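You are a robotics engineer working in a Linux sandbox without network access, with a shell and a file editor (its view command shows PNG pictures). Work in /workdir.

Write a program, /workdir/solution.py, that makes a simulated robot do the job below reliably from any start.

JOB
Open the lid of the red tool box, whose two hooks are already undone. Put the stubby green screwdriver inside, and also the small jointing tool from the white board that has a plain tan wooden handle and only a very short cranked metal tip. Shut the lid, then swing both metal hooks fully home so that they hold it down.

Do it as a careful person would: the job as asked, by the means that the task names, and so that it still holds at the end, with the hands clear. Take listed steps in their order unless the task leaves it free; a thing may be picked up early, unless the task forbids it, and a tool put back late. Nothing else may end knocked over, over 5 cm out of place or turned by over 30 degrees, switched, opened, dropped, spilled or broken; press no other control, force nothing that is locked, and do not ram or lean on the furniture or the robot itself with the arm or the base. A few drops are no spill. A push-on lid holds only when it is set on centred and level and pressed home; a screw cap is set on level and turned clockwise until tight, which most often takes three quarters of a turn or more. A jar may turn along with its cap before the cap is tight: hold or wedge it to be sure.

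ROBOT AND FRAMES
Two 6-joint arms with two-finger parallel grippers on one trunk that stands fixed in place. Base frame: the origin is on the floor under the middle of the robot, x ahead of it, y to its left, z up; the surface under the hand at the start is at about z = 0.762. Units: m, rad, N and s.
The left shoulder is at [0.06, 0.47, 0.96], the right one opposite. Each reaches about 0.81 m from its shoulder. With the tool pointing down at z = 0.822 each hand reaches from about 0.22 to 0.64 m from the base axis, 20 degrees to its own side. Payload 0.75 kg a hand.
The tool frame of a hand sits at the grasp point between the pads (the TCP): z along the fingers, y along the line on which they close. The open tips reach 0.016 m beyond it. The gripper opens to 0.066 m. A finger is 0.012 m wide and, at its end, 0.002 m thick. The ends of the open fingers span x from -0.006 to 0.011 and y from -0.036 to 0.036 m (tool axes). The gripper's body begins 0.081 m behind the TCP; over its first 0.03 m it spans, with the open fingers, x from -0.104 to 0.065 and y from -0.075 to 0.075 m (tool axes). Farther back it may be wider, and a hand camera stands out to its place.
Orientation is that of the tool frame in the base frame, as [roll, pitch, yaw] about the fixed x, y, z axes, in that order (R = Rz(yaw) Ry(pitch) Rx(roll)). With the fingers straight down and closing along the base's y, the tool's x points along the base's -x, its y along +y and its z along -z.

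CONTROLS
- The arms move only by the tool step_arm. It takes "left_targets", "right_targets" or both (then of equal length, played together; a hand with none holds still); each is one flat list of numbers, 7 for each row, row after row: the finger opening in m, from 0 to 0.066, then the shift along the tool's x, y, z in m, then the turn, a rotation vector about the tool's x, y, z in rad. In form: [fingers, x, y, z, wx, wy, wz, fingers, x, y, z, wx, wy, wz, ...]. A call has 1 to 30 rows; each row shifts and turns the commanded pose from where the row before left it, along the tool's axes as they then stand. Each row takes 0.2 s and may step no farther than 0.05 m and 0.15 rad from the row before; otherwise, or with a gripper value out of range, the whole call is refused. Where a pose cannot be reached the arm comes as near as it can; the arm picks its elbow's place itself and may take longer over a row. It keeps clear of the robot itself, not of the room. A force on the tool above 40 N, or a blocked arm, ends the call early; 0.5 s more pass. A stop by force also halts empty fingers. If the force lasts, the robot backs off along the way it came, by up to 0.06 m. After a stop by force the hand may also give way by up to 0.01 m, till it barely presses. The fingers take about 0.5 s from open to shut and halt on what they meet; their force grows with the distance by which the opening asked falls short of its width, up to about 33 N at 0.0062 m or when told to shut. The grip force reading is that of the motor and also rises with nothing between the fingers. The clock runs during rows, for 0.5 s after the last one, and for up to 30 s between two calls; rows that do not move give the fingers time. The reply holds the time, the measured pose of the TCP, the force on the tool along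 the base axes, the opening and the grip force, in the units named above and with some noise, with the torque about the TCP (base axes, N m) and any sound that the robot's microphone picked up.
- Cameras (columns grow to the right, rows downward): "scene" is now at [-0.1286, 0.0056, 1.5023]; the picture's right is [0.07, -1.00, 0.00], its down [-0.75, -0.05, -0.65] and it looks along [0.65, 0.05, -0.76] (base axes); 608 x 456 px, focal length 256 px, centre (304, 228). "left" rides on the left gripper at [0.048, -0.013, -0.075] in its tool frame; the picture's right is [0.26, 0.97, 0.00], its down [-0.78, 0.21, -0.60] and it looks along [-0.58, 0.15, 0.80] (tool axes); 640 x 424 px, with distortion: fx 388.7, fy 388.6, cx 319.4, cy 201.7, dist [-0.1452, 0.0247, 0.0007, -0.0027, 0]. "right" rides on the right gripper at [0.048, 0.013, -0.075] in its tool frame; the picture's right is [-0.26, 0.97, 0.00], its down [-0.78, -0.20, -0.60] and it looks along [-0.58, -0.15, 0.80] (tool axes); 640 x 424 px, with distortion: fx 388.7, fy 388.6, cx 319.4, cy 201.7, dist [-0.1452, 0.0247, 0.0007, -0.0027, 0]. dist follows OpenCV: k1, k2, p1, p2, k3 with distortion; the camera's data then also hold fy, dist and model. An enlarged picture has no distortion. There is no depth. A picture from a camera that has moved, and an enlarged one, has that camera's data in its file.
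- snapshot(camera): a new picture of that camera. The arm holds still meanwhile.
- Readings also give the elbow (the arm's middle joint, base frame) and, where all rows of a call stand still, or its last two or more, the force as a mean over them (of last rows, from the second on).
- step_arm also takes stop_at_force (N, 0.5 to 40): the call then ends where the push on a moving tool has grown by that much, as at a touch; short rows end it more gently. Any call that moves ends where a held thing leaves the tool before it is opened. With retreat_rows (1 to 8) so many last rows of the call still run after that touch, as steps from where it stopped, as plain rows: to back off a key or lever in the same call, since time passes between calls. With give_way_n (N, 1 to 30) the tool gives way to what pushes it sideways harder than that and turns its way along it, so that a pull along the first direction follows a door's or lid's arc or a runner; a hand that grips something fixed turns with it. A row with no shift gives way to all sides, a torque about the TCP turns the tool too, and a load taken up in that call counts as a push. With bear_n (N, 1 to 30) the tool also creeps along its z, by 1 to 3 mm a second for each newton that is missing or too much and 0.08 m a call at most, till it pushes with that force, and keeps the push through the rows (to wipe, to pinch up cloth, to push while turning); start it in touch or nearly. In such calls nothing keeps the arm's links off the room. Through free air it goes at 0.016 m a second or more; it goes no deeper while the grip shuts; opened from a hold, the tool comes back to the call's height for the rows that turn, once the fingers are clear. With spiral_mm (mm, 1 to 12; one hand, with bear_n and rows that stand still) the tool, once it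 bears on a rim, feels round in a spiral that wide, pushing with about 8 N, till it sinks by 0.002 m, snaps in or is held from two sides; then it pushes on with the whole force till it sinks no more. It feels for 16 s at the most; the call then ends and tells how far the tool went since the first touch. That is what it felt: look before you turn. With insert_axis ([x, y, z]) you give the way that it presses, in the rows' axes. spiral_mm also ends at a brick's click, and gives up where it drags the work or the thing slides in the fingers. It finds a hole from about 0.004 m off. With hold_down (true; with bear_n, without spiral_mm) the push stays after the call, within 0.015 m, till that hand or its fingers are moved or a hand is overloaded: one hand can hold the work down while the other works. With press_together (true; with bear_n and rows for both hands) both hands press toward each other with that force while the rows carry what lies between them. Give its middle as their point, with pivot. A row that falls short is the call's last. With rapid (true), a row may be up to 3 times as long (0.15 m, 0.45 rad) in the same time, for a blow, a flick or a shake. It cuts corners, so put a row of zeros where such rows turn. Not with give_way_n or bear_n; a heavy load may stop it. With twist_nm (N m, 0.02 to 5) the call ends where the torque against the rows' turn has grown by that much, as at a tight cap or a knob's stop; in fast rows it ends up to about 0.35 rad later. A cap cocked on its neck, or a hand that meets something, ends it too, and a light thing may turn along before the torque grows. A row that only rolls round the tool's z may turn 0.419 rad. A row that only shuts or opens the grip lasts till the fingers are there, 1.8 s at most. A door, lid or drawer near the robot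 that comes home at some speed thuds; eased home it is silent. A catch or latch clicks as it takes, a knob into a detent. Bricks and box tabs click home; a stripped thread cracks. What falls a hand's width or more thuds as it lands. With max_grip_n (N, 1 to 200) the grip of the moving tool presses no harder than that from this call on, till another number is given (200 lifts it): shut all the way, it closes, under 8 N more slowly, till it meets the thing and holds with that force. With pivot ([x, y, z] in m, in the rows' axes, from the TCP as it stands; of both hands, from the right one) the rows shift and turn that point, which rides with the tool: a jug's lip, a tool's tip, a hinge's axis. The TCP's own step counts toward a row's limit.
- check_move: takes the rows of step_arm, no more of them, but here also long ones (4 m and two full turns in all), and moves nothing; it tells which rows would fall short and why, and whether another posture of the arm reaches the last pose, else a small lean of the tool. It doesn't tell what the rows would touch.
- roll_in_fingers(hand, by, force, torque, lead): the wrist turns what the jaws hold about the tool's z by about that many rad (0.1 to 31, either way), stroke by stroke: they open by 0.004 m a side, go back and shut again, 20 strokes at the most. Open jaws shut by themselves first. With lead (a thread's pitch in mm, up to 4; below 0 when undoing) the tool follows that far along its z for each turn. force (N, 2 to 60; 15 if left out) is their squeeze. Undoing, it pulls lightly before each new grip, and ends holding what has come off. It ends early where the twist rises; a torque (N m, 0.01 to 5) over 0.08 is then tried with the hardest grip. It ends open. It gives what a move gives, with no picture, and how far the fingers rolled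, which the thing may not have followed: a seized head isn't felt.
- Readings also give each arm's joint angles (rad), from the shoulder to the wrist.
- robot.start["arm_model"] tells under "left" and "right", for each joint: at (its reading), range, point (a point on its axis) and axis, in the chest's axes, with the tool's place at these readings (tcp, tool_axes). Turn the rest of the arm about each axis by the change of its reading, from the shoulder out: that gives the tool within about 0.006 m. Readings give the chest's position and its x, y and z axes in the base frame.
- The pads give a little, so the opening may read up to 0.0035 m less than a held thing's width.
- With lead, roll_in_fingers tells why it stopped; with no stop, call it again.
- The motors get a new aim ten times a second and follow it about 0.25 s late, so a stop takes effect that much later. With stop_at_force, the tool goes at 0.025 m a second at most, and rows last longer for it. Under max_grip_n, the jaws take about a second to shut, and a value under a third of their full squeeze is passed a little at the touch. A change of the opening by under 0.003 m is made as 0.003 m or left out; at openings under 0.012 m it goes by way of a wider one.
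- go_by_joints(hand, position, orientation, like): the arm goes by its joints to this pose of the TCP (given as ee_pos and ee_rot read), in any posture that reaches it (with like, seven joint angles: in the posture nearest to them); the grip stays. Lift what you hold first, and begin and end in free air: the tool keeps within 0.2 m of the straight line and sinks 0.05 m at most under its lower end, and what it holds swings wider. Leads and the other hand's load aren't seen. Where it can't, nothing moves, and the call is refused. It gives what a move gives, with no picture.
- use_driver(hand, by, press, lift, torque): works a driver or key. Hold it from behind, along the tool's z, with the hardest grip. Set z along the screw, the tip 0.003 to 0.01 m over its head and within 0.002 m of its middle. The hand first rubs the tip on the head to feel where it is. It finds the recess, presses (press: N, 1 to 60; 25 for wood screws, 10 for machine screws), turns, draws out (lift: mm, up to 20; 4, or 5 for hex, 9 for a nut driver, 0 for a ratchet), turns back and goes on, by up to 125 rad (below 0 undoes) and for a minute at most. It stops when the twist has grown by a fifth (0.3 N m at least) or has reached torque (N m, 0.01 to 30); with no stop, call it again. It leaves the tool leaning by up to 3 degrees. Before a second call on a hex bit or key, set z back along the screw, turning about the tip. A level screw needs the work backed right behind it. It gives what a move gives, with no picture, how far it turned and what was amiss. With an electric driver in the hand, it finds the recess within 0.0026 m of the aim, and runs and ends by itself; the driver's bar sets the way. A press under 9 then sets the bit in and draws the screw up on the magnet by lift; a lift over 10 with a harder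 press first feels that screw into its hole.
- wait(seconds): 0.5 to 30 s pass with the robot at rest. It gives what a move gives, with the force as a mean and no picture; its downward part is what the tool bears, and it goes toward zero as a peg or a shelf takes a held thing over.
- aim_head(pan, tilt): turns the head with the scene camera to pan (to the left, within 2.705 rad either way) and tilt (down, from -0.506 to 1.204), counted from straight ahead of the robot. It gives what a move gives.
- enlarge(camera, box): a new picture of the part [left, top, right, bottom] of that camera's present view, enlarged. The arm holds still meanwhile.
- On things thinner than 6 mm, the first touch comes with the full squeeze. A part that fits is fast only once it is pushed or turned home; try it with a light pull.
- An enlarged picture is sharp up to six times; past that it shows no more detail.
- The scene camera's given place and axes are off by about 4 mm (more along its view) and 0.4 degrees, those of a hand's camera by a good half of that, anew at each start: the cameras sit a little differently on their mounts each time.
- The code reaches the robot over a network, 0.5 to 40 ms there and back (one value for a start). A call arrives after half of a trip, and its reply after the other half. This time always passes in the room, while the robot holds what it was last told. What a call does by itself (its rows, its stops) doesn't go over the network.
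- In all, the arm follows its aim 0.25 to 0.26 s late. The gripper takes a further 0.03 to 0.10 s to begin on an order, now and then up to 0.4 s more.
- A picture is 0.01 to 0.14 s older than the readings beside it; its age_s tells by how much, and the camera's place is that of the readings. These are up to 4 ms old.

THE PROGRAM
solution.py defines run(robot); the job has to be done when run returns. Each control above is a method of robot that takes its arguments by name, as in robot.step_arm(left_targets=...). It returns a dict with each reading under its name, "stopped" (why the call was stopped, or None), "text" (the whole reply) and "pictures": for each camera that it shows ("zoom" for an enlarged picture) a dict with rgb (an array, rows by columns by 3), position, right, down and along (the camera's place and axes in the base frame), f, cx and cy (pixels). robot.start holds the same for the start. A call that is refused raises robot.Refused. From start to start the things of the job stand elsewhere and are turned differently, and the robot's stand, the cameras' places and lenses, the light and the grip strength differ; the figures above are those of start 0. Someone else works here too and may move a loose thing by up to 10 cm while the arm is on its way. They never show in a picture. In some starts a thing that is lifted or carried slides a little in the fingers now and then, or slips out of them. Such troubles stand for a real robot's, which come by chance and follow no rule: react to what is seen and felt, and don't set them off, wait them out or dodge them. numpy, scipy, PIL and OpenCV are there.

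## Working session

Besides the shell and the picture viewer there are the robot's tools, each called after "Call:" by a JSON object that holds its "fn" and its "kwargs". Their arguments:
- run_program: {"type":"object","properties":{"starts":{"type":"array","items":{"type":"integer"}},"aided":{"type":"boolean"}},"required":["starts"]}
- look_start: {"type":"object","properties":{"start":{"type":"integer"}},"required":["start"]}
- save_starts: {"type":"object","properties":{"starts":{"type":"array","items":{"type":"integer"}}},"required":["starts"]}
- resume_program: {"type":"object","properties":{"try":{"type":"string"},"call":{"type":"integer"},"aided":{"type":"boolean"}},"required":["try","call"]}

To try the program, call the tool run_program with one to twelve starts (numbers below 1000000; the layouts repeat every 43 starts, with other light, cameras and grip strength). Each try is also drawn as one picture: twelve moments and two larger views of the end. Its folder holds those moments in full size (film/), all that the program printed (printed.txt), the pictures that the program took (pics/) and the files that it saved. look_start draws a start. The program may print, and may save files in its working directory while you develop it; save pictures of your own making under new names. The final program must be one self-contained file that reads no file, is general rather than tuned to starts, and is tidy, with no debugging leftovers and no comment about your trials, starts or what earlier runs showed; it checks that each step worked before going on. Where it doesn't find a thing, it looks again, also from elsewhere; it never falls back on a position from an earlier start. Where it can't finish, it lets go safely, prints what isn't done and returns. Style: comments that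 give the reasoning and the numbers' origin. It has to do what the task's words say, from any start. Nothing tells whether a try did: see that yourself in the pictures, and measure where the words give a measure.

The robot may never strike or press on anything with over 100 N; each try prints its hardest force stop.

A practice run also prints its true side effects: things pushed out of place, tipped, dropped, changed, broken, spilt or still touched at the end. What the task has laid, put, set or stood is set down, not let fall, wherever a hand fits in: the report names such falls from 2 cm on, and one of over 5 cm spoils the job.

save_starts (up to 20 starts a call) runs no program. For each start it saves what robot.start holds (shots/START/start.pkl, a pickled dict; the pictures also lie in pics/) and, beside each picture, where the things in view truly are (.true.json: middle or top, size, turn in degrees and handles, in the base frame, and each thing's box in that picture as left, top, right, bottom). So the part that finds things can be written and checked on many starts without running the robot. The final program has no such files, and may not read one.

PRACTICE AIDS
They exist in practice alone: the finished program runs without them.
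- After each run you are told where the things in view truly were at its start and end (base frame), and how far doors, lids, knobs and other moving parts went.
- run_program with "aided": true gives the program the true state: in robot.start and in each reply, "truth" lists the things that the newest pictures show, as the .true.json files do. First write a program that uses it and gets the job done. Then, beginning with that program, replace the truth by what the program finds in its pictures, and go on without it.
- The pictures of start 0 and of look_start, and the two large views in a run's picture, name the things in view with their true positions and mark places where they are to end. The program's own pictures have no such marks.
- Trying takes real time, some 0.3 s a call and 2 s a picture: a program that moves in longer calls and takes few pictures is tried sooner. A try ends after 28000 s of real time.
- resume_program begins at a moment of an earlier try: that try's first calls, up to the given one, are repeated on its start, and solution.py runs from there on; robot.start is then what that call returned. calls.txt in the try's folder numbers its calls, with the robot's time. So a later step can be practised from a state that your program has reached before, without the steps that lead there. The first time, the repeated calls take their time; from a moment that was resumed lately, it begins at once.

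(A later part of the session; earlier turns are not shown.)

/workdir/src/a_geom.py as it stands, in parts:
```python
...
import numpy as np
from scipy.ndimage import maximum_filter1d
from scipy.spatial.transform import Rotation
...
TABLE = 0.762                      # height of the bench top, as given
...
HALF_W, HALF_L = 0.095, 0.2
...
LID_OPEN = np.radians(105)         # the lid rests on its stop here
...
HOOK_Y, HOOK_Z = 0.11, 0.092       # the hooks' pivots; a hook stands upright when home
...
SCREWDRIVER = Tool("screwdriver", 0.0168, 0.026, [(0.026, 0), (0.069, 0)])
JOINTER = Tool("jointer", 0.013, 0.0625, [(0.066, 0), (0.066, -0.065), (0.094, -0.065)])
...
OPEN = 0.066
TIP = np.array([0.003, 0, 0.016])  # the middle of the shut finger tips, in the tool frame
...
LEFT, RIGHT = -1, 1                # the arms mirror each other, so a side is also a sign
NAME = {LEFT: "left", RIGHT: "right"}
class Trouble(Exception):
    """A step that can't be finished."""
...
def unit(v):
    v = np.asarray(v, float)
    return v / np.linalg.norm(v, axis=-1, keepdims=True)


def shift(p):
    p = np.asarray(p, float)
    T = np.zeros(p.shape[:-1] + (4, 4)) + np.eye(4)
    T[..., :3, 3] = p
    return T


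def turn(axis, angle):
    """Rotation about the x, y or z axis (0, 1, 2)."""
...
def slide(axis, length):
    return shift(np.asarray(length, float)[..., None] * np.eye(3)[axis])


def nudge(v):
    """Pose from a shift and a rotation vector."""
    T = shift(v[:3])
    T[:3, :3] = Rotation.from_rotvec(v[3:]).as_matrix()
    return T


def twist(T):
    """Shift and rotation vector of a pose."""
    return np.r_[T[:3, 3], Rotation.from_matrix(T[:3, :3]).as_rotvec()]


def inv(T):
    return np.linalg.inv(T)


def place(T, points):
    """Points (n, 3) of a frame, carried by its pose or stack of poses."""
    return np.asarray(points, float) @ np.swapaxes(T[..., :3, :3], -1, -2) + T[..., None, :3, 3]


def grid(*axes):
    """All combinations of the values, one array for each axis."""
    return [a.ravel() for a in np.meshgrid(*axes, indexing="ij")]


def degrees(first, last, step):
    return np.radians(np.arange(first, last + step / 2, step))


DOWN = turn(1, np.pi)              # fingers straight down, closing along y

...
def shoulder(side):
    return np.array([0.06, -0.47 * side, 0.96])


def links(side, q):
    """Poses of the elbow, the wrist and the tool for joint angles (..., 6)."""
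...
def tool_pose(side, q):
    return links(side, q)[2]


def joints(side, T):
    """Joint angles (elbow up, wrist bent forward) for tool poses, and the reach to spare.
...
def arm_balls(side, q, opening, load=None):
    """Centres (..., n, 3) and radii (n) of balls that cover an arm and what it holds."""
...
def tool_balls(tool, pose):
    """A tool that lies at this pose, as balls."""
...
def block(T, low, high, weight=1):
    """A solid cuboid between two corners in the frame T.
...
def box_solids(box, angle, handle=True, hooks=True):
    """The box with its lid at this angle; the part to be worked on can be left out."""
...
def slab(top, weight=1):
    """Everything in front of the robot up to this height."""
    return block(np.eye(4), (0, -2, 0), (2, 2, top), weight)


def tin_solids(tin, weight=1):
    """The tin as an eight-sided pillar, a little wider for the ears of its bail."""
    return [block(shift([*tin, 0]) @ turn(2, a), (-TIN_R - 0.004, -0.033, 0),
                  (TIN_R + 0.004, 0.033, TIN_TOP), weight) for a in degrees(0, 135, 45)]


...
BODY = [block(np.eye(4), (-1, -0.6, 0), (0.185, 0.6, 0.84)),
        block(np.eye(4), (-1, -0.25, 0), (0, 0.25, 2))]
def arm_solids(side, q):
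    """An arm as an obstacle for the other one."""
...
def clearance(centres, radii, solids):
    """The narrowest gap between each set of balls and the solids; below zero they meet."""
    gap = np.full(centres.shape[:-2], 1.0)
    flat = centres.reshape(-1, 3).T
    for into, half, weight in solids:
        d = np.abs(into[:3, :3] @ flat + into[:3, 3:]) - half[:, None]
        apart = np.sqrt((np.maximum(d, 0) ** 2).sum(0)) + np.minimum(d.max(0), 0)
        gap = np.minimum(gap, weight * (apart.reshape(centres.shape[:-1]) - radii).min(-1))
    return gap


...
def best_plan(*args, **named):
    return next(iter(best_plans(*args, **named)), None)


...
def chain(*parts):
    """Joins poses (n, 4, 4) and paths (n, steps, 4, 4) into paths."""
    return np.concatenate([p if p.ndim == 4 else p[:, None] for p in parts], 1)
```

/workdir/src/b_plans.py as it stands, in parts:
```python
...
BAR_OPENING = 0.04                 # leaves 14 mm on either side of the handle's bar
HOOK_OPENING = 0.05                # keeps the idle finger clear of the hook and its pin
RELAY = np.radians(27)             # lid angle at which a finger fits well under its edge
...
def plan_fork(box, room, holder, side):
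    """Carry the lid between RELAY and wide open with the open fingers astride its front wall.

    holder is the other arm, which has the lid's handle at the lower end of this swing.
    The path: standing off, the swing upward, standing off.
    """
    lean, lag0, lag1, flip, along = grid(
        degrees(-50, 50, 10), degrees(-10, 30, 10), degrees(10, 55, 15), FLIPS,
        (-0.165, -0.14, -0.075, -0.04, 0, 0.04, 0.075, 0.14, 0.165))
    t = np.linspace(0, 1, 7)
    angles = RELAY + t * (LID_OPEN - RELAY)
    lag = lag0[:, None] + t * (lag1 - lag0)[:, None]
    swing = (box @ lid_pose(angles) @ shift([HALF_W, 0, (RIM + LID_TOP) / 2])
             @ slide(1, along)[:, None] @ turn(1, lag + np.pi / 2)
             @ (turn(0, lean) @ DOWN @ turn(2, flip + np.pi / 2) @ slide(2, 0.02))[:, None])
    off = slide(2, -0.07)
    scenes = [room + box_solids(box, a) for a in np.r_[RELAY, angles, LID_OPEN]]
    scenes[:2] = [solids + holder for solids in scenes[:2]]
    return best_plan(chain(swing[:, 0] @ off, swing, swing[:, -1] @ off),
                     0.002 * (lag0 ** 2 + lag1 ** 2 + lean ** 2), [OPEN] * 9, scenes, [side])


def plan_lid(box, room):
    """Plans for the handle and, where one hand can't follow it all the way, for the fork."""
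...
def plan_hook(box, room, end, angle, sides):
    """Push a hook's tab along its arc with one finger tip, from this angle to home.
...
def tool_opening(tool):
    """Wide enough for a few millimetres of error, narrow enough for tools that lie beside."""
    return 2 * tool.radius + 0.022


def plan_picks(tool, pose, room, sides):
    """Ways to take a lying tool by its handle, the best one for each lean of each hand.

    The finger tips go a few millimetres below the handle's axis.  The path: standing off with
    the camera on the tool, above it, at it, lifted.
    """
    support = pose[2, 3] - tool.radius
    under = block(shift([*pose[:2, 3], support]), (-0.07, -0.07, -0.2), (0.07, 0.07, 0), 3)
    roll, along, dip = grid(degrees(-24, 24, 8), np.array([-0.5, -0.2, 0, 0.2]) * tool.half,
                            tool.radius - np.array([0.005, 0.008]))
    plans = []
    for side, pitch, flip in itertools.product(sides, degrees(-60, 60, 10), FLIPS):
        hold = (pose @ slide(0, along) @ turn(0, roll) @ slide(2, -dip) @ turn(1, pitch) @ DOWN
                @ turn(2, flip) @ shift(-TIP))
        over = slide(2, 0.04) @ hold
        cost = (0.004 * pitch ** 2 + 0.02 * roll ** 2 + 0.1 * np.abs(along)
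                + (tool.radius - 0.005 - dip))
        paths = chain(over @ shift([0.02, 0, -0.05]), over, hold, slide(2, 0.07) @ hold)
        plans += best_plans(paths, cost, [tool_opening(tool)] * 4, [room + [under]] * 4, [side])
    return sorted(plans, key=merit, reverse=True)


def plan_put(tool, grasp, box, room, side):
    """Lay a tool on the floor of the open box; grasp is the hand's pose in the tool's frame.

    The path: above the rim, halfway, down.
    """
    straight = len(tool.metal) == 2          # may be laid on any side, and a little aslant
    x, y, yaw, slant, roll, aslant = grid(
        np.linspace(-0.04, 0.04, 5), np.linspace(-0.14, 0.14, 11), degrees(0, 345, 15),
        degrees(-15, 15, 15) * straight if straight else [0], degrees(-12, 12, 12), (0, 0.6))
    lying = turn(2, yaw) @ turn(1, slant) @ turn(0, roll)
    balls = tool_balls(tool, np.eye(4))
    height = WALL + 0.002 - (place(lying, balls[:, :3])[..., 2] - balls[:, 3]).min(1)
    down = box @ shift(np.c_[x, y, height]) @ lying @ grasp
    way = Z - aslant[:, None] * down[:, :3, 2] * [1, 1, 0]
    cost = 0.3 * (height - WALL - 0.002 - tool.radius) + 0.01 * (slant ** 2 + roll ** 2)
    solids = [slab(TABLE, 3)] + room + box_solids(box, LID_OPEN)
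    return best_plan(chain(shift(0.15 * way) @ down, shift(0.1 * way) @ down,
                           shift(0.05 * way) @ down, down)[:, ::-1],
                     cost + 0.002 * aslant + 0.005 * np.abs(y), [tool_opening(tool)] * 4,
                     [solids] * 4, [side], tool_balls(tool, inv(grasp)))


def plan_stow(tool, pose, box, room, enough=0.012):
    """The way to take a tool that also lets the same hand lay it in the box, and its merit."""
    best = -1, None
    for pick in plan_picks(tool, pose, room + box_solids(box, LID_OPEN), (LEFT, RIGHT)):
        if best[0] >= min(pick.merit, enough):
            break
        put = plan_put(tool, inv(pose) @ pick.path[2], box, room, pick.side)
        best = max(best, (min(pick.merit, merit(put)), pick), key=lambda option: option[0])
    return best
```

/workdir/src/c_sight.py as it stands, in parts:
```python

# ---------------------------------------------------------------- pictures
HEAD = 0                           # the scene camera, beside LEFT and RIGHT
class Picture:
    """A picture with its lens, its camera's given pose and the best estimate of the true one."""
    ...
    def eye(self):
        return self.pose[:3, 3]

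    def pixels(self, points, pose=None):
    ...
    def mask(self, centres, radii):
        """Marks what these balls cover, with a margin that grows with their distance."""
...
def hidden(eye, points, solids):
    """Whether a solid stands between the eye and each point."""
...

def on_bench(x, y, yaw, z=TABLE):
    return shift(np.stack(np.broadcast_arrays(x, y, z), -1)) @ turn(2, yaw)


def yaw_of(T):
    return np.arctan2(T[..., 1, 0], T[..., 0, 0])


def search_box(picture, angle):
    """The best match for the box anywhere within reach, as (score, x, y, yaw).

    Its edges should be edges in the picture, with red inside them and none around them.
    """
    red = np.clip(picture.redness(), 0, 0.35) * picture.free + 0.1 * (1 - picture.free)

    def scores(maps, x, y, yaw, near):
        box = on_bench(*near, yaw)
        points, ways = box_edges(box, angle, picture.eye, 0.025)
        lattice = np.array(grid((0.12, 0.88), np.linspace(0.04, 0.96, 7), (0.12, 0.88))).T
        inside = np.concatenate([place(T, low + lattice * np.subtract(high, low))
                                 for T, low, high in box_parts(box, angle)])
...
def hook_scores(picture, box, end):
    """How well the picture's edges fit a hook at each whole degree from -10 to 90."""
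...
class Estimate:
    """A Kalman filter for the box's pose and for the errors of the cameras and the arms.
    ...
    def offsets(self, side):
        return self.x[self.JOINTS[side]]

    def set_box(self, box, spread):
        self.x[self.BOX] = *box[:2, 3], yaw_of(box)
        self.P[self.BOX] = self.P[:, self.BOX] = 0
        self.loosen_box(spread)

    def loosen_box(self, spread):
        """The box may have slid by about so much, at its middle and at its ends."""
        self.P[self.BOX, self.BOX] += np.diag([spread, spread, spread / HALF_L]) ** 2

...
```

```bash
cd /workdir; python - <<'EOF'
s=open('src/a_geom.py').read()
s=s.replace('''DOWN = turn(1, np.pi)''','''def on_bench(x, y, yaw, z=TABLE):
    return shift(np.stack(np.broadcast_arrays(x, y, z), -1)) @ turn(2, yaw)


def yaw_of(T):
    return np.arctan2(T[..., 1, 0], T[..., 0, 0])


def between(first, last, t):
    """The pose at the fraction t of the straight way from one pose to another."""
    return first @ nudge(t * twist(inv(first) @ last))


def apart(a, b):
    """Distance and angle between two poses."""
    v = twist(inv(a) @ b)
    return np.linalg.norm(v[:3]), np.linalg.norm(v[3:])


DOWN = turn(1, np.pi)''')
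s=s.replace("        apart = np.sqrt(","        away = np.sqrt(").replace("(apart.reshape(","(away.reshape(")
open('src/a_geom.py','w').write(s)
s=open('src/c_sight.py').read()
i=s.index('def on_bench');j=s.index('def search_box');s=s[:i]+s[j:]
open('src/c_sight.py','w').write(s)
s=open('src/b_plans.py').read()
s=s.replace('''    The path: standing off, the swing upward, standing off.
''','''    The path: standing off, the swing upward, standing off.  The swing's second pose is 12 mm
    higher than its first, where the lower finger just bears the lid.
''')
s=s.replace('''    t = np.linspace(0, 1, 7)
    angles = RELAY + t * (LID_OPEN - RELAY)''','''    t = np.r_[0, 0.045, np.linspace(0, 1, 7)[1:]]
    angles = RELAY + t * (LID_OPEN - RELAY)''').replace("scenes[:2] = [solids + holder for solids in scenes[:2]]","scenes[:3] = [solids + holder for solids in scenes[:3]]").replace("[OPEN] * 9","[OPEN] * 10")
s=s.replace('''    roll, along, dip = grid(degrees(-24, 24, 8), np.array([-0.5, -0.2, 0, 0.2]) * tool.half,
                            tool.radius - np.array([0.005, 0.008]))''','''    skew, roll, along, dip = grid(degrees(-20, 20, 10), degrees(-14, 14, 7),
                                  np.array([-0.5, -0.2, 0, 0.2]) * tool.half,
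                                  tool.radius - np.array([0.005, 0.008]))''')
s=s.replace('''        hold = (pose @ slide(0, along) @ turn(0, roll) @ slide(2, -dip) @ turn(1, pitch) @ DOWN
                @ turn(2, flip) @ shift(-TIP))''','''        hold = (pose @ slide(0, along) @ turn(2, skew) @ turn(0, roll) @ slide(2, -dip)
                @ turn(1, pitch) @ DOWN @ turn(2, flip) @ shift(-TIP))''')
s=s.replace("cost = (0.004 * pitch ** 2 + 0.02 * roll ** 2 + 0.1 * np.abs(along)","cost = (0.004 * pitch ** 2 + 0.03 * (roll ** 2 + skew ** 2) + 0.1 * np.abs(along)")
s=s.replace('''def plan_put(''','''def grasp_of(pose, hand):
    """The hand's pose in the tool's frame, once the closing pads have squared the tool up."""
    held = inv(pose) @ hand
    skew = np.arctan(-held[0, 1] / held[1, 1])
    along = place(held, [TIP])[0, 0]
    return slide(0, along) @ turn(2, -skew) @ slide(0, -along) @ held


def plan_put(''')
s=s.replace("plan_put(tool, inv(pose) @ pick.path[2], box, room, pick.side)","plan_put(tool, grasp_of(pose, pick.path[2]), box, room, pick.side)")
s=s.replace("degrees(-15, 15, 15) * straight if straight else [0]","degrees(-15, 15, 15) if straight else [0]")
s=s.replace("    The path: above the rim, halfway, down.","    The path runs from the floor up to above the rim.")
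s=s.replace('''    return best_plan(chain(shift(0.15 * way) @ down, shift(0.1 * way) @ down,
                           shift(0.05 * way) @ down, down)[:, ::-1],''','''    return best_plan(chain(*(shift(up * way) @ down for up in (0, 0.05, 0.1, 0.15))),''')
s+='''

def plan_slide(first, last, room):
    """Slide the shut box from one pose to another, squeezed between the shut hands' tips.

    Returns a plan for each end.  The path: standing off, the way with the box, standing off.
    """
    boxes = np.array([between(first, last, t) for t in np.linspace(0, 1, 4)])
    scenes = [room + box_solids(box, 0) for box in boxes[[0, 0, 1, 2, 3, 3]]]
    lean, swing, roll, height = grid(degrees(35, 75, 10), degrees(-60, 60, 15),
                                     degrees(0, 270, 90), (0.1, 0.135))
    options = []
    for across in (0, -0.035, 0.035, -0.065, 0.065):     # the tips have to face each other
        plans = {}
        for end in (-1, 1):
            tips = np.c_[0 * lean + across, 0 * lean + end * (HALF_L + 0.012), height]
            hand = (shift(tips) @ turn(2, swing) @ turn(0, -end * lean) @ DOWN @ turn(2, roll)
                    @ shift(-TIP))
            way = boxes @ hand[:, None]
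            off = shift([0, 0, 0.04]) @ way @ slide(2, -0.02)
            cost = 0.004 * ((lean - 1.0) ** 2 + swing ** 2) + 0.03 * abs(across)
            side = LEFT if end * first[1, 1] > 0 else RIGHT
            plans[end] = best_plan(chain(off[:, 0], way, off[:, -1]), cost, [0] * 6, scenes, [side])
        options.append((min(map(merit, plans.values())), plans))
    return max(options, key=lambda option: option[0])


def plan_view(target, distance, wish, side, mount, near, solids):
    """Put a hand's camera so that it sees the target, if possible along the direction wished.

    mount is the camera's pose on the hand; near are joint angles not to stray far from.
    """
    heading, tilt, roll, farther = grid(degrees(0, 340, 20), degrees(5, 65, 10),
                                        degrees(0, 340, 20), (1, 1.25))
    camera = (shift(target) @ turn(2, heading) @ turn(1, np.pi - tilt) @ turn(2, roll)
              @ slide(2, -distance * farther))
    sight = camera[:, :3, 2]
    hand = camera @ inv(mount)
    cost = (0.05 * (1 - sight @ unit(wish)) + 0.01 * (farther - 1)
            + 0.001 * ((joints(side, hand)[0] - near) ** 2).sum(1))
    cost += hidden(np.asarray(target) + 0.02 * Z, camera[:, :3, 3], solids) * 0.05
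    padded = [(into, half + 0.015, weight) for into, half, weight in solids]
    return best_plan(hand[:, None], cost, [OPEN], [padded], [side])


def plan_travel(side, start, goal, opening, solids, load=None):
    """Joint angles along a free way between two postures, or None.

    Tries the straight way, then ever wider detours, mostly upward.  The way keeps 25 mm clear,
    less near an end that is itself closer to something.
    """
    random = np.random.default_rng(0)
    ends = clearance(*arm_balls(side, np.array([start, goal]), opening, load), solids)
    for size in np.linspace(0, 1, 400):
        t = np.array([random.choice([0, 0.3]), random.choice([0.7, 1])])
        detour = random.normal([0, -0.6, 0.1, 0, 0, 0], [0.4, 0.4, 0.5, 0.5, 0.4, 0.3], (2, 6))
        corners = np.array([start, *(start + np.outer(t, goal - start) + size * detour), goal])
        check, spare = joints(side, tool_pose(side, corners[1:3]))
        if size and (spare.min() < 0 or not np.allclose(check, corners[1:3], atol=1e-4)):
            continue
        way = np.concatenate([np.linspace(a, b, 2 + int(np.abs(b - a).max() / 0.04))
                              for a, b in zip(corners, corners[1:])])
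        tips = tool_pose(side, way)[:, :3, 3]
        wanted = np.min([end - 0.002 + 0.15 * np.linalg.norm(tips - tips[k], axis=1)
                         for end, k in zip(ends, (0, -1))], 0)
        if (clearance(*arm_balls(side, way, opening, load), solids) > np.minimum(wanted, 0.025)).all():
            return way
    return None
'''
open('src/b_plans.py','w').write(s)
EOF
cat > src/d_arm.py <<'EOF'


# ---------------------------------------------------------------- moving the arms
FAST, SLOW = 0.028, 0.008          # metres a row: through free air, and near or at things


class Halted(Trouble):
    """The robot ended a move early."""


class Arm:
    """One arm, moved in true joint angles.

    A soft joint with friction comes to rest short of its command, and lower.  So the command
    leads the wanted angle by that much, on whichever side the joint last moved to.
    """

    def __init__(self, side, estimate, start):
        self.side, self.name, self.estimate = side, NAME[side], estimate
        self.opening, self.load = OPEN, None
        self.pulling = np.zeros(6)         # -1 to 1: where in its play each joint's command lies
        self.read(start)
        self.planned = self.motors         # what the present command should give in free air
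        self.mount = inv(self.pose) @ Picture(start["pictures"][self.name], side, None).given

    def read(self, reply):
        T = shift(reply[self.name + "_ee_pos"])
        T[:3, :3] = Rotation.from_euler("xyz", reply[self.name + "_ee_rot"]).as_matrix()
        self.motors = joints(self.side, T)[0]
        self.width = reply[self.name + "_grip_width"]

    @property
    def q(self):
        return self.motors + self.estimate.offsets(self.side)

    @property
    def pose(self):
        return tool_pose(self.side, self.q)

    def command(self):
        """The commanded pose.  Play and sag were measured on free moves in many postures."""
        heading = turn(2, -self.side * self.planned[0]) @ shift(-shoulder(self.side))
        lever = np.dot([1 / 2, 1 / 3, 1 / 6], [(heading @ T)[0, 3]      # of the arm's weight
                                                for T in links(self.side, self.planned)])
        play = np.array([0.0033, 0.010 + 0.026 * abs(lever), 0.0075, 0.0032, 0.0044, 0.0033])
        sag = np.array([0, 0.068 * lever, 0.0055, 0, 0, 0])
        return tool_pose(self.side, self.planned + play * self.pulling - sag)

    def rows(self, way):
        """Rows for step_arm that lead through these motor angles."""
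        rows = []
        for motors in way:
            before = self.command()
            turned = np.clip((motors - self.planned) / 0.001, -0.7, 0.7)
            self.pulling, self.planned = np.clip(self.pulling + turned, -1, 1), motors
            rows += [self.opening, *twist(inv(before) @ self.command())]
        return [float(value) for value in rows]

    def along(self, poses):
        """True joint angles along straight lines from where the hand is meant to be."""
        first = tool_pose(self.side, self.planned + self.estimate.offsets(self.side))
        poses = [first, *np.reshape(poses, (-1, 4, 4))]
        line = [between(a, b, t) for a, b in zip(poses, poses[1:]) for t in np.linspace(0, 1, 6)]
        return joints(self.side, np.array(line))[0]


class Arms(dict):
    """Both arms by side, and the moves that they make alone or together."""

    def __init__(self, robot, estimate):
        super().__init__({side: Arm(side, estimate, robot.start) for side in NAME})
        self.robot = robot

    def call(self, rows, **options):
        try:
            reply = self.robot.step_arm(**{NAME[side] + "_targets": rows[side] for side in rows},
                                        **options)
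        except self.robot.Refused as refusal:
            raise Trouble(f"a move was refused: {refusal}") from refusal
        for arm in self.values():
            arm.read(reply)
        if reply["stopped"]:
            for side in rows:
                self[side].planned, self[side].pulling = self[side].motors, np.zeros(6)
            raise Halted(str(reply["stopped"]))

    def play(self, ways, pace, pressing=False):
        """Moves arms along their true joint angles, in step, at about this pace.

        Afterward a hand's lag is taken to last, so that the next move makes up for it, unless
        the hand is pressing on something.
        """
        ways = {side: np.r_[[self[side].planned], way - self[side].estimate.offsets(side)]
                for side, way in ways.items()}
        effort = 0
        for side, way in ways.items():
            poses = tool_pose(side, way)
            steps = np.array([apart(a, b) for a, b in zip(poses, poses[1:])])
            effort = np.maximum(effort, np.c_[steps, np.abs(np.diff(way, axis=0))].dot(
                np.diag([1] + [0.25] * 7)).max(1))
        done = np.r_[0, np.cumsum(effort + 1e-9)]
        marks = np.linspace(0, done[-1], max(4, 2 + int(done[-1] / pace)))[1:]
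        for part in np.array_split(marks, 1 + len(marks) // 30):
            self.call({side: self[side].rows(interp1d(done, way, axis=0)(part))
                       for side, way in ways.items()})
        for side in () if pressing else ways:
            self[side].planned = self[side].motors

    def move(self, side, poses, pace=SLOW, pressing=False):
        self.play({side: self[side].along(poses)}, pace, pressing)

    def settle(self, side, pose, within=0.002):
        """Goes to a pose nearby, and corrects what is left.  Returns the distance left."""
        for _ in range(3):
            self.move(side, pose)
            left = apart(self[side].pose, pose)[0]
            if left < within or left > 0.012:      # that far off, something is in the way
                break
        return left

    def grip(self, side, opening, force=200):
        self[side].opening = opening
        self.call({side: [opening, 0, 0, 0, 0, 0, 0]}, max_grip_n=force)
        return self[side].width
EOF
sed -i 's/^from scipy.ndimage import/from scipy.interpolate import interp1d\nfrom scipy.ndimage import/' src/a_geom.py
cat > src/f_job.py <<'EOF'


# ---------------------------------------------------------------- the job
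class Job:
    def __init__(self, robot):
        self.robot = robot
        self.estimate = Estimate()
        self.arms = Arms(robot, self.estimate)
        self.overview = Picture(robot.start["pictures"]["scene"], HEAD, None)
        self.home = None                   # where the box belongs
        self.lid = 0
        self.hooks = {}                    # angles by end, where they are known
        self.tin = None
        self.places = {}                   # of the tools, as last seen or laid
        self.stowed = []

    @property
    def box(self):
        return self.estimate.box

    # ------------------------------------------------------------ what is in the way
    def room(self, weight=1):
        """The solids beside the box.  The weight is for when a hand is to come close to them."""
        tin = [] if self.tin is None else tin_solids(self.tin, weight)
        return BODY + tin + [slab(TABLE, weight)]

    def lying(self, but=None):
        """The tools that lie about, as solids."""
        solids = []
        for tool in (SCREWDRIVER, JOINTER):
            if tool is not but and tool.name in self.places:
                balls = tool_balls(tool, np.eye(4))
                solids.append(block(self.places[tool.name], (balls[:, :3] - balls[:, 3:]).min(0),
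                                    (balls[:, :3] + balls[:, 3:]).max(0)))
        return solids

    def obstacles(self, side):
        """All that a travelling arm keeps off.  The clutter on the board is under 70 mm high."""
        box = [] if self.home is None else box_solids(self.box, self.lid)
        return (self.room() + [slab(TABLE + 0.07)] + box + self.lying()
                + arm_solids(-side, self.arms[-side].q))

    # ------------------------------------------------------------ getting about
    def travel(self, side, pose):
        arm = self.arms[side]
        way = plan_travel(side, arm.q, joints(side, pose)[0], arm.opening, self.obstacles(side),
                          arm.load)
        if way is None:
            raise Trouble(f"the {arm.name} arm finds no free way")
        self.arms.play({side: way}, FAST)

    def park(self, *sides):
        """Takes hands up and aside, out of the scene camera's sight of the bench."""
        for side in sides or NAME:
            rest = shift([0.28, -0.55 * side, 1.16]) @ DOWN
            if apart(self.arms[side].pose, rest)[0] > 0.05:
                self.travel(side, rest)

    def approach(self, side, path, opening):
        """Goes to the first pose of a path at the box and looks.  Returns the path, corrected."""
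        before = self.box
        if self.arms[side].opening != opening:
            self.arms.grip(side, opening)
        self.travel(side, path[0])
        self.check_box(self.look(side))
        if apart(before, self.box)[0] > 0.015:
            raise Trouble("the box has been moved")
        return self.box @ inv(before) @ path

    # ------------------------------------------------------------ looking
    def develop(self, data, camera):
        picture = Picture(data, camera, self.arms[camera].motors if camera else None)
        picture.pose = self.estimate.camera(picture)
        balls = [arm_balls(side, arm.q, arm.width, arm.load) for side, arm in self.arms.items()]
        picture.mask(*(np.concatenate(part) for part in zip(*balls)))
        return picture

    def look(self, side):
        return self.develop(self.robot.snapshot(camera=NAME[side])["pictures"][NAME[side]], side)

    def zoom(self, point, radius):
        """The scene camera's enlarged picture of what lies within this radius of a point."""
        size = np.array(self.overview.rgb.shape[1::-1])
        half = radius * self.overview.focal[0] / np.linalg.norm(point - self.overview.eye)
        half = np.minimum(half * size / size[1], size / 2)
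        middle = np.clip(self.overview.pixels(np.asarray(point)), half, size - half)
        frame = [int(round(value)) for value in np.r_[middle - half, middle + half]]
        return self.develop(self.robot.enlarge(camera="scene", box=frame)["pictures"]["zoom"], HEAD)

    def view(self, side, target, distance, wish=-Z, near=None):
        """Takes a hand's camera to see a point, and looks."""
        arm = self.arms[side]
        plan = plan_view(target, distance, wish, side, arm.mount, arm.q if near is None else near,
                         self.obstacles(side))
        if not plan:
            raise Trouble(f"the {arm.name} camera can't be brought to look")
        if arm.opening != OPEN:
            self.arms.grip(side, OPEN)
        self.travel(side, plan.path[0])
        return self.look(side)

    def learn(self, picture):
        return self.estimate.learn(picture, self.lid, BODY[:1] + self.room()[2:-1])

    def check_box(self, picture):
        """Refines the box's pose from a hand's picture, or else from the scene camera's."""
        if not self.learn(picture) and not self.learn(self.zoom(self.box[:3, 3] + 0.1 * Z, 0.27)):
            raise Trouble("the box is not where it was")

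    def survey(self):
        """Finds out where the box stands and whether it is open."""
        self.park()
        if self.home is not None:
            picture = self.zoom(self.box[:3, 3] + 0.1 * Z, 0.29)
            self.estimate.loosen_box(0.004)
            if self.learn(picture):
                return
        picture = self.zoom([0.42, 0, TABLE + 0.1], 0.4)
        found = [(*search_box(picture, angle), angle)
                 for angle in ((0,) if self.home is None else (0, LID_OPEN))]
        _, x, y, yaw, self.lid = max(found)
        if self.home is not None and not self.lid and np.cos(yaw - yaw_of(self.box)) < 0:
            yaw += np.pi
        self.estimate.set_box(on_bench(x, y, yaw), 0.01)
        if not self.learn(picture):
            raise Trouble("the tool box is not to be seen")
        if self.home is None:
            self.home = self.box
            self.find_front()

    def find_front(self):
        """Turns the box's frame so that its x points to the side with the hooks."""
        near = self.box if self.box[0, 0] < 0 else self.box @ turn(2, np.pi)
        picture = self.zoom(place(near, [[HALF_W, 0, 0.1]])[0], 0.17)
        self.learn(picture)
        near = self.box if self.box[0, 0] < 0 else self.box @ turn(2, np.pi)
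        scores = [hook_scores(picture, near, end) for end in (-1, 1)]
        print("front", [(s.max().round(2), np.median(s).round(2), s.argmax() - 10) for s in scores])
        facing = np.mean([s.max() - np.median(s) for s in scores]) > 0.12
        self.estimate.x[2] = yaw_of(near) + (0 if facing else np.pi)
        self.home = self.box

    def calibrate(self):
        """Shows the box to each hand's camera from two postures, to learn that arm's offsets."""
        for side in NAME:
            middle = self.box[:3, 3] + 0.1 * Z
            inward = unit((middle - shoulder(side)) * [1, 1, 0])
            for wish in (0.7 * inward - Z, 0.5 * np.cross(inward, Z) * side - 0.2 * inward - Z):
                self.check_box(self.view(side, middle - 0.04 * inward, 0.33, wish))
            self.park(side)

    # ------------------------------------------------------------ the lid
    def take_handle(self, side, path):
        path = self.approach(side, path, BAR_OPENING)
        self.arms.move(side, between(path[0], path[1], 0.6))
        self.arms.settle(side, path[1])
        if not 0.005 < self.arms.grip(side, 0, 20) < 0.017:
            self.let_go(side, path[0], BAR_OPENING)
            raise Trouble("the fingers missed the lid's handle")
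        return path

    def let_go(self, side, pose, opening):
        self.arms.grip(side, opening)
        self.arms.move(side, pose, 2 * SLOW)

    def lid_plans(self):
        _, handle, fork = plan_lid(self.box, self.room() + self.lying())
        if not handle:
            raise Trouble("the lid's handle is out of reach")
        return handle, fork

    def open_lid(self):
        handle, fork = self.lid_plans()
        planned_at = self.box
        path = self.take_handle(handle.side, handle.path)
        self.arms.move(handle.side, path[2:-1])
        self.estimate.loosen_box(0.002)
        if fork:
            self.lid = RELAY
            self.arms.settle(handle.side, path[-2], 0.003)
            swing = self.approach(fork.side, self.box @ inv(planned_at) @ fork.path, OPEN)
            self.arms.move(fork.side, between(swing[0], swing[1], 0.4))
            self.arms.move(fork.side, swing[1:3])
        self.let_go(handle.side, path[-1], BAR_OPENING)
        if fork:
            self.park(handle.side)
            self.arms.move(fork.side, swing[3:-1])
            self.arms.move(fork.side, swing[-1], 2 * SLOW)
        self.lid = LID_OPEN

    def shut_lid(self):
        handle, fork = self.lid_plans()
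        planned_at = self.box
        if fork:
            swing = self.approach(fork.side, fork.path[::-1], OPEN)
            self.arms.move(fork.side, between(swing[0], swing[1], 0.4))
            self.arms.move(fork.side, swing[1:-2])
            self.arms.settle(fork.side, swing[-3], 0.003)
            self.lid = RELAY
            self.estimate.loosen_box(0.002)
        path = self.take_handle(handle.side, self.box @ inv(planned_at) @ handle.path[::-1])
        if fork:
            self.arms.move(fork.side, swing[-2:])
            self.park(fork.side)
        self.arms.move(handle.side, path[2:-1])
        self.let_go(handle.side, path[-1], BAR_OPENING)
        self.lid = 0

    # ------------------------------------------------------------ the tools
    def stow(self, tool):
        pose = self.find(tool)
        room = self.room(3) + self.lying(but=tool)
        _, pick = plan_stow(tool, pose, self.box, room)
        if not pick:
            raise Trouble(f"no hand can both take the {tool.name} and lay it in the box")
        side, arm, opening = pick.side, self.arms[pick.side], tool_opening(tool)
        near = joints(side, pick.path[0])[0]
        seen = self.spot(tool, self.view(side, pose[:3, 3], 0.22, near=near), pose)
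        self.travel(side, seen @ inv(pose) @ pick.path[0])
        seen = self.spot(tool, self.look(side), seen)
        path = seen @ inv(pose) @ pick.path
        self.arms.grip(side, opening)
        self.arms.settle(side, path[1], 0.004)
        self.arms.settle(side, path[2])
        width = self.arms.grip(side, 0)
        print("grip", tool.name, width)
        if abs(width - 2 * tool.radius) > 0.008:
            self.let_go(side, path[1], opening)
            raise Trouble(f"the fingers missed the {tool.name}")
        grasp = grasp_of(seen, arm.pose)
        put = plan_put(tool, grasp, self.box, room, side)
        if not put:
            self.let_go(side, path[1], opening)
            raise Trouble(f"the {tool.name} can't be laid in the box as it is held")
        del self.places[tool.name]
        arm.load = tool_balls(tool, inv(grasp))
        self.arms.move(side, path[3], 2 * SLOW)
        way = self.approach(side, put.path[::-1], 0)
        self.arms.move(side, way[1:-1], 2 * SLOW)
        self.arms.settle(side, way[-1], 0.003)
        self.places[tool.name] = arm.pose @ inv(grasp)
        arm.load = None
        self.stowed.append(tool)
        self.let_go(side, way[-2::-1], opening)

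    # ------------------------------------------------------------ the hooks
    def hook_angle(self, end):
        """Measures a hook's angle, with the scene camera if that faces it, else with a hand's."""
        target = place(self.box, [[HALF_W + 0.01, end * (HOOK_Y + 0.015), HOOK_Z + 0.03]])[0]
        if self.box[0, 0] < 0:
            self.park()
            picture = self.zoom(target, 0.12)
        else:
            side = LEFT if end * self.box[1, 1] > 0 else RIGHT
            self.park(-side)
            picture = self.view(side, target, 0.2, -self.box[:3, 0] - Z)
        self.learn(picture)
        scores = hook_scores(picture, self.box, end)
        print("hook", end, scores.max().round(2), np.median(scores).round(2), scores.argmax() - 10)
        return np.radians(scores.argmax() - 10)

    def shut_hook(self, end):
        plan = plan_hook(self.box, self.room(), end, self.hooks[end], NAME)
        if not plan:
            raise Trouble("a hook is out of reach")
        side = plan.side
        self.park(-side)
        path = self.approach(side, plan.path, HOOK_OPENING)
        self.arms.move(side, between(path[0], path[1], 0.4))
        self.arms.settle(side, path[1], 0.003)
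        self.arms.move(side, path[2:-1])
        inward = -end * self.box[:3, 1]
        self.arms.move(side, [path[-1], shift(0.008 * inward) @ path[-1]], pressing=True)
        print("hook pressed", (self.arms[side].pose[:3, 3] - path[-1, :3, 3]) @ self.box[:3, :3] * 1000)
        back = shift(-0.012 * inward) @ path[-1]
        self.arms.move(side, [back, back @ slide(2, -0.06)], 2 * SLOW)
        del self.hooks[end]
        self.estimate.loosen_box(0.003)

    # ------------------------------------------------------------ sliding the box
    def slide_box(self, goal):
        _, plans = plan_slide(self.box, goal, self.room() + self.lying())
        if not all(plans.values()):
            raise Trouble("the box's ends are out of reach")
        paths = {}
        for end, plan in plans.items():
            self.arms.grip(plan.side, 0, 10)
            self.travel(plan.side, plan.path[0])
            paths[plan.side] = plan.path, end
        boxes = np.array([between(self.box, goal, t) for t in np.linspace(0, 1, 4)])

        def together(steps, depth, pace=SLOW, pressing=True):
            self.arms.play({side: self.arms[side].along(
                [shift(-end * depth * boxes[np.clip(k - 1, 0, 3), :3, 1]) @ path[k] for k in steps])
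                for side, (path, end) in paths.items()}, pace, pressing)
            print("slide", [((self.arms[side].pose[:3, 3] - path[steps[-1], :3, 3]) @ boxes[np.clip(steps[-1] - 1, 0, 3), :3, :3] * 1000).round(1) for side, (path, end) in paths.items()])

        together([1], 0, pressing=False)
        together([1], 0.03)
        together([2, 3, 4], 0.03, SLOW / 2)
        together([4], 0)
        together([5], 0, pressing=False)
        self.estimate.set_box(goal, 0.015)


def run(robot):
    job = Job(robot)
    job.survey()
    job.find_tin()
    job.calibrate()
    if job.box[0, 0] > 0:
        job.slide_box(on_bench(0.35, job.box[1, 3], 0))
        job.survey()
    job.open_lid()
    job.survey()
    for tool in (SCREWDRIVER, JOINTER):
        job.stow(tool)
        job.survey()
    job.shut_lid()
    job.survey()
    for end in (-1, 1):
        job.hooks[end] = job.hook_angle(end)
        job.shut_hook(end)
        job.hook_angle(end)
    job.park()
EOF
cat > dev/z_log.py <<'EOF'


# ======== development only: logging ========
import pickle, time, traceback
LOG = []; TRUTH = {}; CALLS = [0]
np.set_printoptions(precision=3, suppress=True, linewidth=160)
def _note(*a):
    with open('notes.txt', 'a') as f: f.write('[%d] ' % CALLS[0] + ' '.join(str(x) for x in a) + '\n')
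_print = print
def print(*a): _note(*a); (_print(*a) if str(a[0])[:1].isupper() else None)
class Spy:
    def __init__(s, r): s.r = r; s.start = r.start; s.Refused = r.Refused; s.eat(r.start)
    def eat(s, rep):
        for t in rep.get('truth') or []: TRUTH[t['name']] = t
    def __getattr__(s, n):
        def f(**k):
            CALLS[0] += 1; rep = getattr(s.r, n)(**k); s.eat(rep)
            if rep.get('stopped'): _note('STOPPED', rep['stopped'])
            for l in rep['text'].split('\n'):
                if any(w in l for w in ('sound', 'heard', 'hear', 'short')): _note('TEXT', l[:200])
            if n == 'step_arm':
                F = max(np.linalg.norm(rep[h + '_force']) for h in ('left', 'right'))
                if F > 30: _note('force', round(F))
            return rep
        return f
def _wrap(cls, name, fmt=None):
    old = getattr(cls, name)
    def f(self, *a, **k):
        t = time.process_time()
        if not fmt: _note('>', name, *[getattr(x, 'name', x) for x in a if not isinstance(x, np.ndarray)])
        r = old(self, *a, **k)
        if fmt: fmt(self, r, *a, **k)
        return r
    setattr(cls, name, f)
def _dev(self, p, data, camera):
    LOG.append(dict(call=CALLS[0], data={k: v for k, v in data.items() if k != 'rgb'}, jpg=cv2.imencode('.png', data['rgb'])[1], camera=camera, motors=p.motors, pose=p.pose, x=self.estimate.x.copy(), P=self.estimate.P.copy(), free=np.packbits(p.free > 0.99), lid=self.lid, truth=dict(TRUTH), places=dict(self.places), tin=self.tin))
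    p.entry = LOG[-1]
def _learn(self, ok, p):
    e = ''
    if 'tool box' in TRUTH: e = ((self.box[:2, 3] - TRUTH['tool box']['centre'][:2]) * 1000).round(1), 'lid', TRUTH['tool box lid']['now']
    p.entry['pose'] = p.pose; p.entry['box'] = self.box
    _note('  learn', p.camera, ok, np.round(getattr(self.estimate, 'support', 0), 2), 'box', self.estimate.x[:2].round(4), np.degrees(self.estimate.x[2]).round(1), e); self.estimate.support = 0
_wrap(Job, 'develop', _dev); _wrap(Job, 'learn', _learn)
_wrap(Arms, 'settle', lambda s, r, side, *a, **k: _note('  settle', side, round(r * 1000, 1)))
for n in ('survey', 'open_lid', 'shut_lid', 'stow', 'shut_hook', 'slide_box', 'calibrate', 'take_handle'): _wrap(Job, n)
_run = run
def run(robot):
    try: _run(Spy(robot))
    except Exception: _print(traceback.format_exc()[-700:]); _note(traceback.format_exc())
    finally: pickle.dump(LOG, open('log.pkl', 'wb')); _note('cpu', round(time.process_time()))
EOF
cat > dev/z_aid.py <<'EOF'

def _true(tool):
    if tool is SCREWDRIVER:
        t = TRUTH['stubby screwdriver']; return shift(t['centre']) @ turn(2, np.radians(t['yaw'])) @ shift([-0.0215, 0, 0.0005])
    t = TRUTH['short jointer']; return shift(t['centre']) @ turn(2, np.radians(t['yaw'])) @ shift([-0.0155, 0.0275, -0.001])
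def _find(self, tool):
    if tool is JOINTER:
        self.zoom(np.array([0.7, -0.3, 0.8]), 0.25)
        self.view(RIGHT, np.array([0.68, self.tin[1] - 0.6, 0.79]), 0.36)
    else: self.zoom(np.r_[self.tin, 0.93], 0.1)
    self.places[tool.name] = _true(tool); return self.places[tool.name]
def _spot(self, tool, picture, pose):
    self.learn(picture); return _true(tool)
def _tin(self):
    self.tin = np.array(TRUTH['emulsion tin']['centre'][:2]); self.places['screwdriver'] = _true(SCREWDRIVER)
Job.find, Job.spot, Job.find_tin = _find, _spot, _tin
EOF
cat > mk.sh <<'EOF'
#!/bin/bash
cd /workdir; cat src/[a-y]_*.py "$@" > solution.py; python -m py_compile solution.py && wc -l solution.py
EOF
chmod +x mk.sh; ./mk.sh dev/z_log.py dev/z_aid.py
```

```text
1402 solution.py
```

Call:
{"fn": "run_program", "kwargs": {"starts": [8], "aided": true}}

```text
start 8: the program ran to its end; ended at 257 s after 122 calls; force stops 0; side effects: none; picture: runs/011_start8/film.png
truly, at the start (base frame, m): tool box lid middle [0.377, -0.083, 0.915], turned to -0.0 degrees (shut 0.0, open 105.0); stubby screwdriver middle [0.38, 0.31, 0.939], turned -90.0 degrees; tool box middle [0.377, -0.083, 0.822], turned -92.0 degrees; short jointer middle [0.674, -0.333, 0.792], turned 67.0 degrees; right tool box hook middle [0.268, -0.222, 0.869], turned to 50.3 degrees (shut 0.0, open 80.0); left tool box hook middle [0.277, 0.063, 0.869], turned to 50.3 degrees (shut 0.0, open 80.0); lid middle [0.38, 0.31, 0.921], turned -90.0 degrees; emulsion tin middle [0.38, 0.31, 0.84], turned -90.0 degrees
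truly, at the end (base frame, m): tool box lid middle [0.382, -0.08, 0.915], turned to -0.0 degrees (shut 0.0, open 105.0); tool box middle [0.383, -0.08, 0.822], turned -92.0 degrees; right tool box hook middle [0.275, -0.196, 0.889], turned to 0.0 degrees (shut 0.0, open 80.0); left tool box hook middle [0.282, 0.042, 0.889], turned to 0.0 degrees (shut 0.0, open 80.0); lid middle [0.38, 0.31, 0.921], turned -90.0 degrees; emulsion tin middle [0.38, 0.31, 0.84], turned -90.0 degrees
truly, parts that move: tool box lid turns from 0 (shut) to 105 (open) degrees: -0 at the start, -0 to 105 on the way, -0 at the end; right tool box hook turns from 0 (shut) to 80 (open) degrees: 50.3 at the start, -0 to 51.7 on the way, 0 at the end; left tool box hook turns from 0 (shut) to 80 (open) degrees: 50.3 at the start, -0 to 51.6 on the way, 0 at the end; safety drawer slides from 0 (shut) to 330 (open) mm: 0 at the start, 0 to 0 on the way, 0 at the end
```

```bash
cd /workdir; cat runs/011_start8/notes.txt
```

```text
[0] > survey
[3]   learn 0 True [  0.79 267.     1.67] box [ 0.379 -0.083] -1.6 (array([ 1.6, -0.2]), 'lid', -0.0)
[4]   learn 0 True [  0.84 462.     0.5 ] box [ 0.38  -0.083] -1.7 (array([ 2.6, -0.2]), 'lid', -0.0)
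[4] front [(np.float32(0.55), np.float32(0.36), np.int64(52)), (np.float32(0.48), np.float32(0.28), np.int64(55))]
[4] > calibrate
[6]   learn -1 True [  0.88 327.     0.81] box [ 0.38  -0.084] 178.3 (array([ 3.1, -0.6]), 'lid', -0.0)
[8]   learn -1 True [  0.89 213.     1.05] box [ 0.38  -0.084] 178.2 (array([ 3., -1.]), 'lid', -0.0)
[11]   learn 1 True [  0.81 341.     1.27] box [ 0.379 -0.085] 178.2 (array([ 1.6, -1.6]), 'lid', -0.0)
[13]   learn 1 True [  0.75 216.     1.53] box [ 0.379 -0.084] 178.3 (array([ 2.4, -0.8]), 'lid', -0.0)
[14] > open_lid
[14] > take_handle -1
[17]   learn -1 True [  0.86 169.     1.62] box [ 0.38  -0.084] 178.2 (array([ 2.5, -0.7]), 'lid', -0.0)
[19]   settle -1 0.4
[21] force 35
[22] force 35
[23] force 36
[24]   settle -1 2.6
[26]   learn 1 True [  0.7  262.     1.37] box [ 0.381 -0.083] 178.9 (array([ 0.8, -3.9]), 'lid', 27.0)
[30] force 31
[34] > survey
[36]   learn 0 True [  0.63 630.     1.29] box [ 0.385 -0.082] 178.6 (array([ 4.9, -2.7]), 'lid', 105.0)
[36] > stow screwdriver
[40]   learn -1 True [ 0.92 60.    0.7 ] box [ 0.385 -0.082] 178.6 (array([ 5. , -2.8]), 'lid', 105.0)
[42]   learn -1 True [  0.74 273.     2.12] box [ 0.385 -0.082] 178.7 (array([ 4.7, -2.6]), 'lid', 105.0)
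[44]   settle -1 1.8
[45]   settle -1 0.5
[46] grip screwdriver 0.0339
[49]   learn -1 True [  0.61 240.     0.82] box [ 0.385 -0.081] 178.6 (array([ 4.6, -2.2]), 'lid', 105.0)
[51]   settle -1 1.3
[53] > survey
[55]   learn 0 True [  0.63 637.     0.4 ] box [ 0.385 -0.081] 178.7 (array([ 4.7, -2.3]), 'lid', 105.0)
[55] > stow jointer
[60]   learn 1 False 0 box [ 0.385 -0.081] 178.7 (array([ 4.7, -2.3]), 'lid', 105.0)
[62]   learn 1 False 0 box [ 0.385 -0.081] 178.7 (array([ 4.7, -2.3]), 'lid', 105.0)
[65]   settle 1 2.0
[68]   settle 1 2.2
[69] grip jointer 0.0239
[73]   learn 1 False 0 box [ 0.385 -0.081] 178.7 (array([ 4.7, -2.3]), 'lid', 105.0)
[74]   learn 0 True [  0.59 425.     0.34] box [ 0.385 -0.081] 178.7 (array([ 4.7, -2.2]), 'lid', 105.0)
[76]   settle 1 2.0
[78] > survey
[80]   learn 0 True [  0.63 637.     0.31] box [ 0.385 -0.081] 178.7 (array([ 4.6, -2.4]), 'lid', 105.0)
[80] > shut_lid
[83]   learn 1 True [  0.79 209.     1.1 ] box [ 0.384 -0.082] 178.6 (array([ 4.1, -2.5]), 'lid', 105.0)
[87]   settle 1 1.4
[87] > take_handle -1
[90]   learn -1 True [  0.85 126.     1.7 ] box [ 0.383 -0.081] 178.9 (array([ 2.8, -2.1]), 'lid', 25.7)
[92]   settle -1 1.6
[96] TEXT heard: thud
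[98] > survey
[100]   learn 0 True [  0.81 359.     0.47] box [ 0.383 -0.08 ] 178.6 (array([ 2.1, -0.6]), 'lid', -0.0)
[101]   learn 0 True [  0.91 313.     0.34] box [ 0.383 -0.08 ] 178.6 (array([ 2.1, -0.6]), 'lid', -0.0)
[101] hook -1 0.52 0.33 56
[101] > shut_hook -1
[104]   learn -1 True [  0.7  230.     2.68] box [ 0.384 -0.08 ] 178.5 (array([ 2.8, -1.4]), 'lid', -0.0)
[106]   settle -1 1.4
[108] hook pressed [-2.383  4.906  1.123]
[111]   learn 0 True [  0.91 309.     1.77] box [ 0.385 -0.085] 179.2 (array([ 2.2, -0.9]), 'lid', -0.0)
[111] hook -1 0.59 0.28 0
[112]   learn 0 True [  0.61 307.     0.5 ] box [ 0.385 -0.085] 179.2 (array([ 2.2, -1. ]), 'lid', -0.0)
[112] hook 1 0.49 0.26 55
[112] > shut_hook 1
[115]   learn 1 True [  0.62 254.     2.27] box [ 0.384 -0.085] 179.0 (array([ 1.3, -1. ]), 'lid', -0.0)
[117]   settle 1 0.7
[119] hook pressed [-0.783 -5.753 -0.866]
[122]   learn 0 True [  0.64 304.     1.29] box [ 0.385 -0.082] 178.4 (array([ 1.6, -1.9]), 'lid', -0.0)
[122] hook 1 0.43 0.22 2
[122] cpu 10
```

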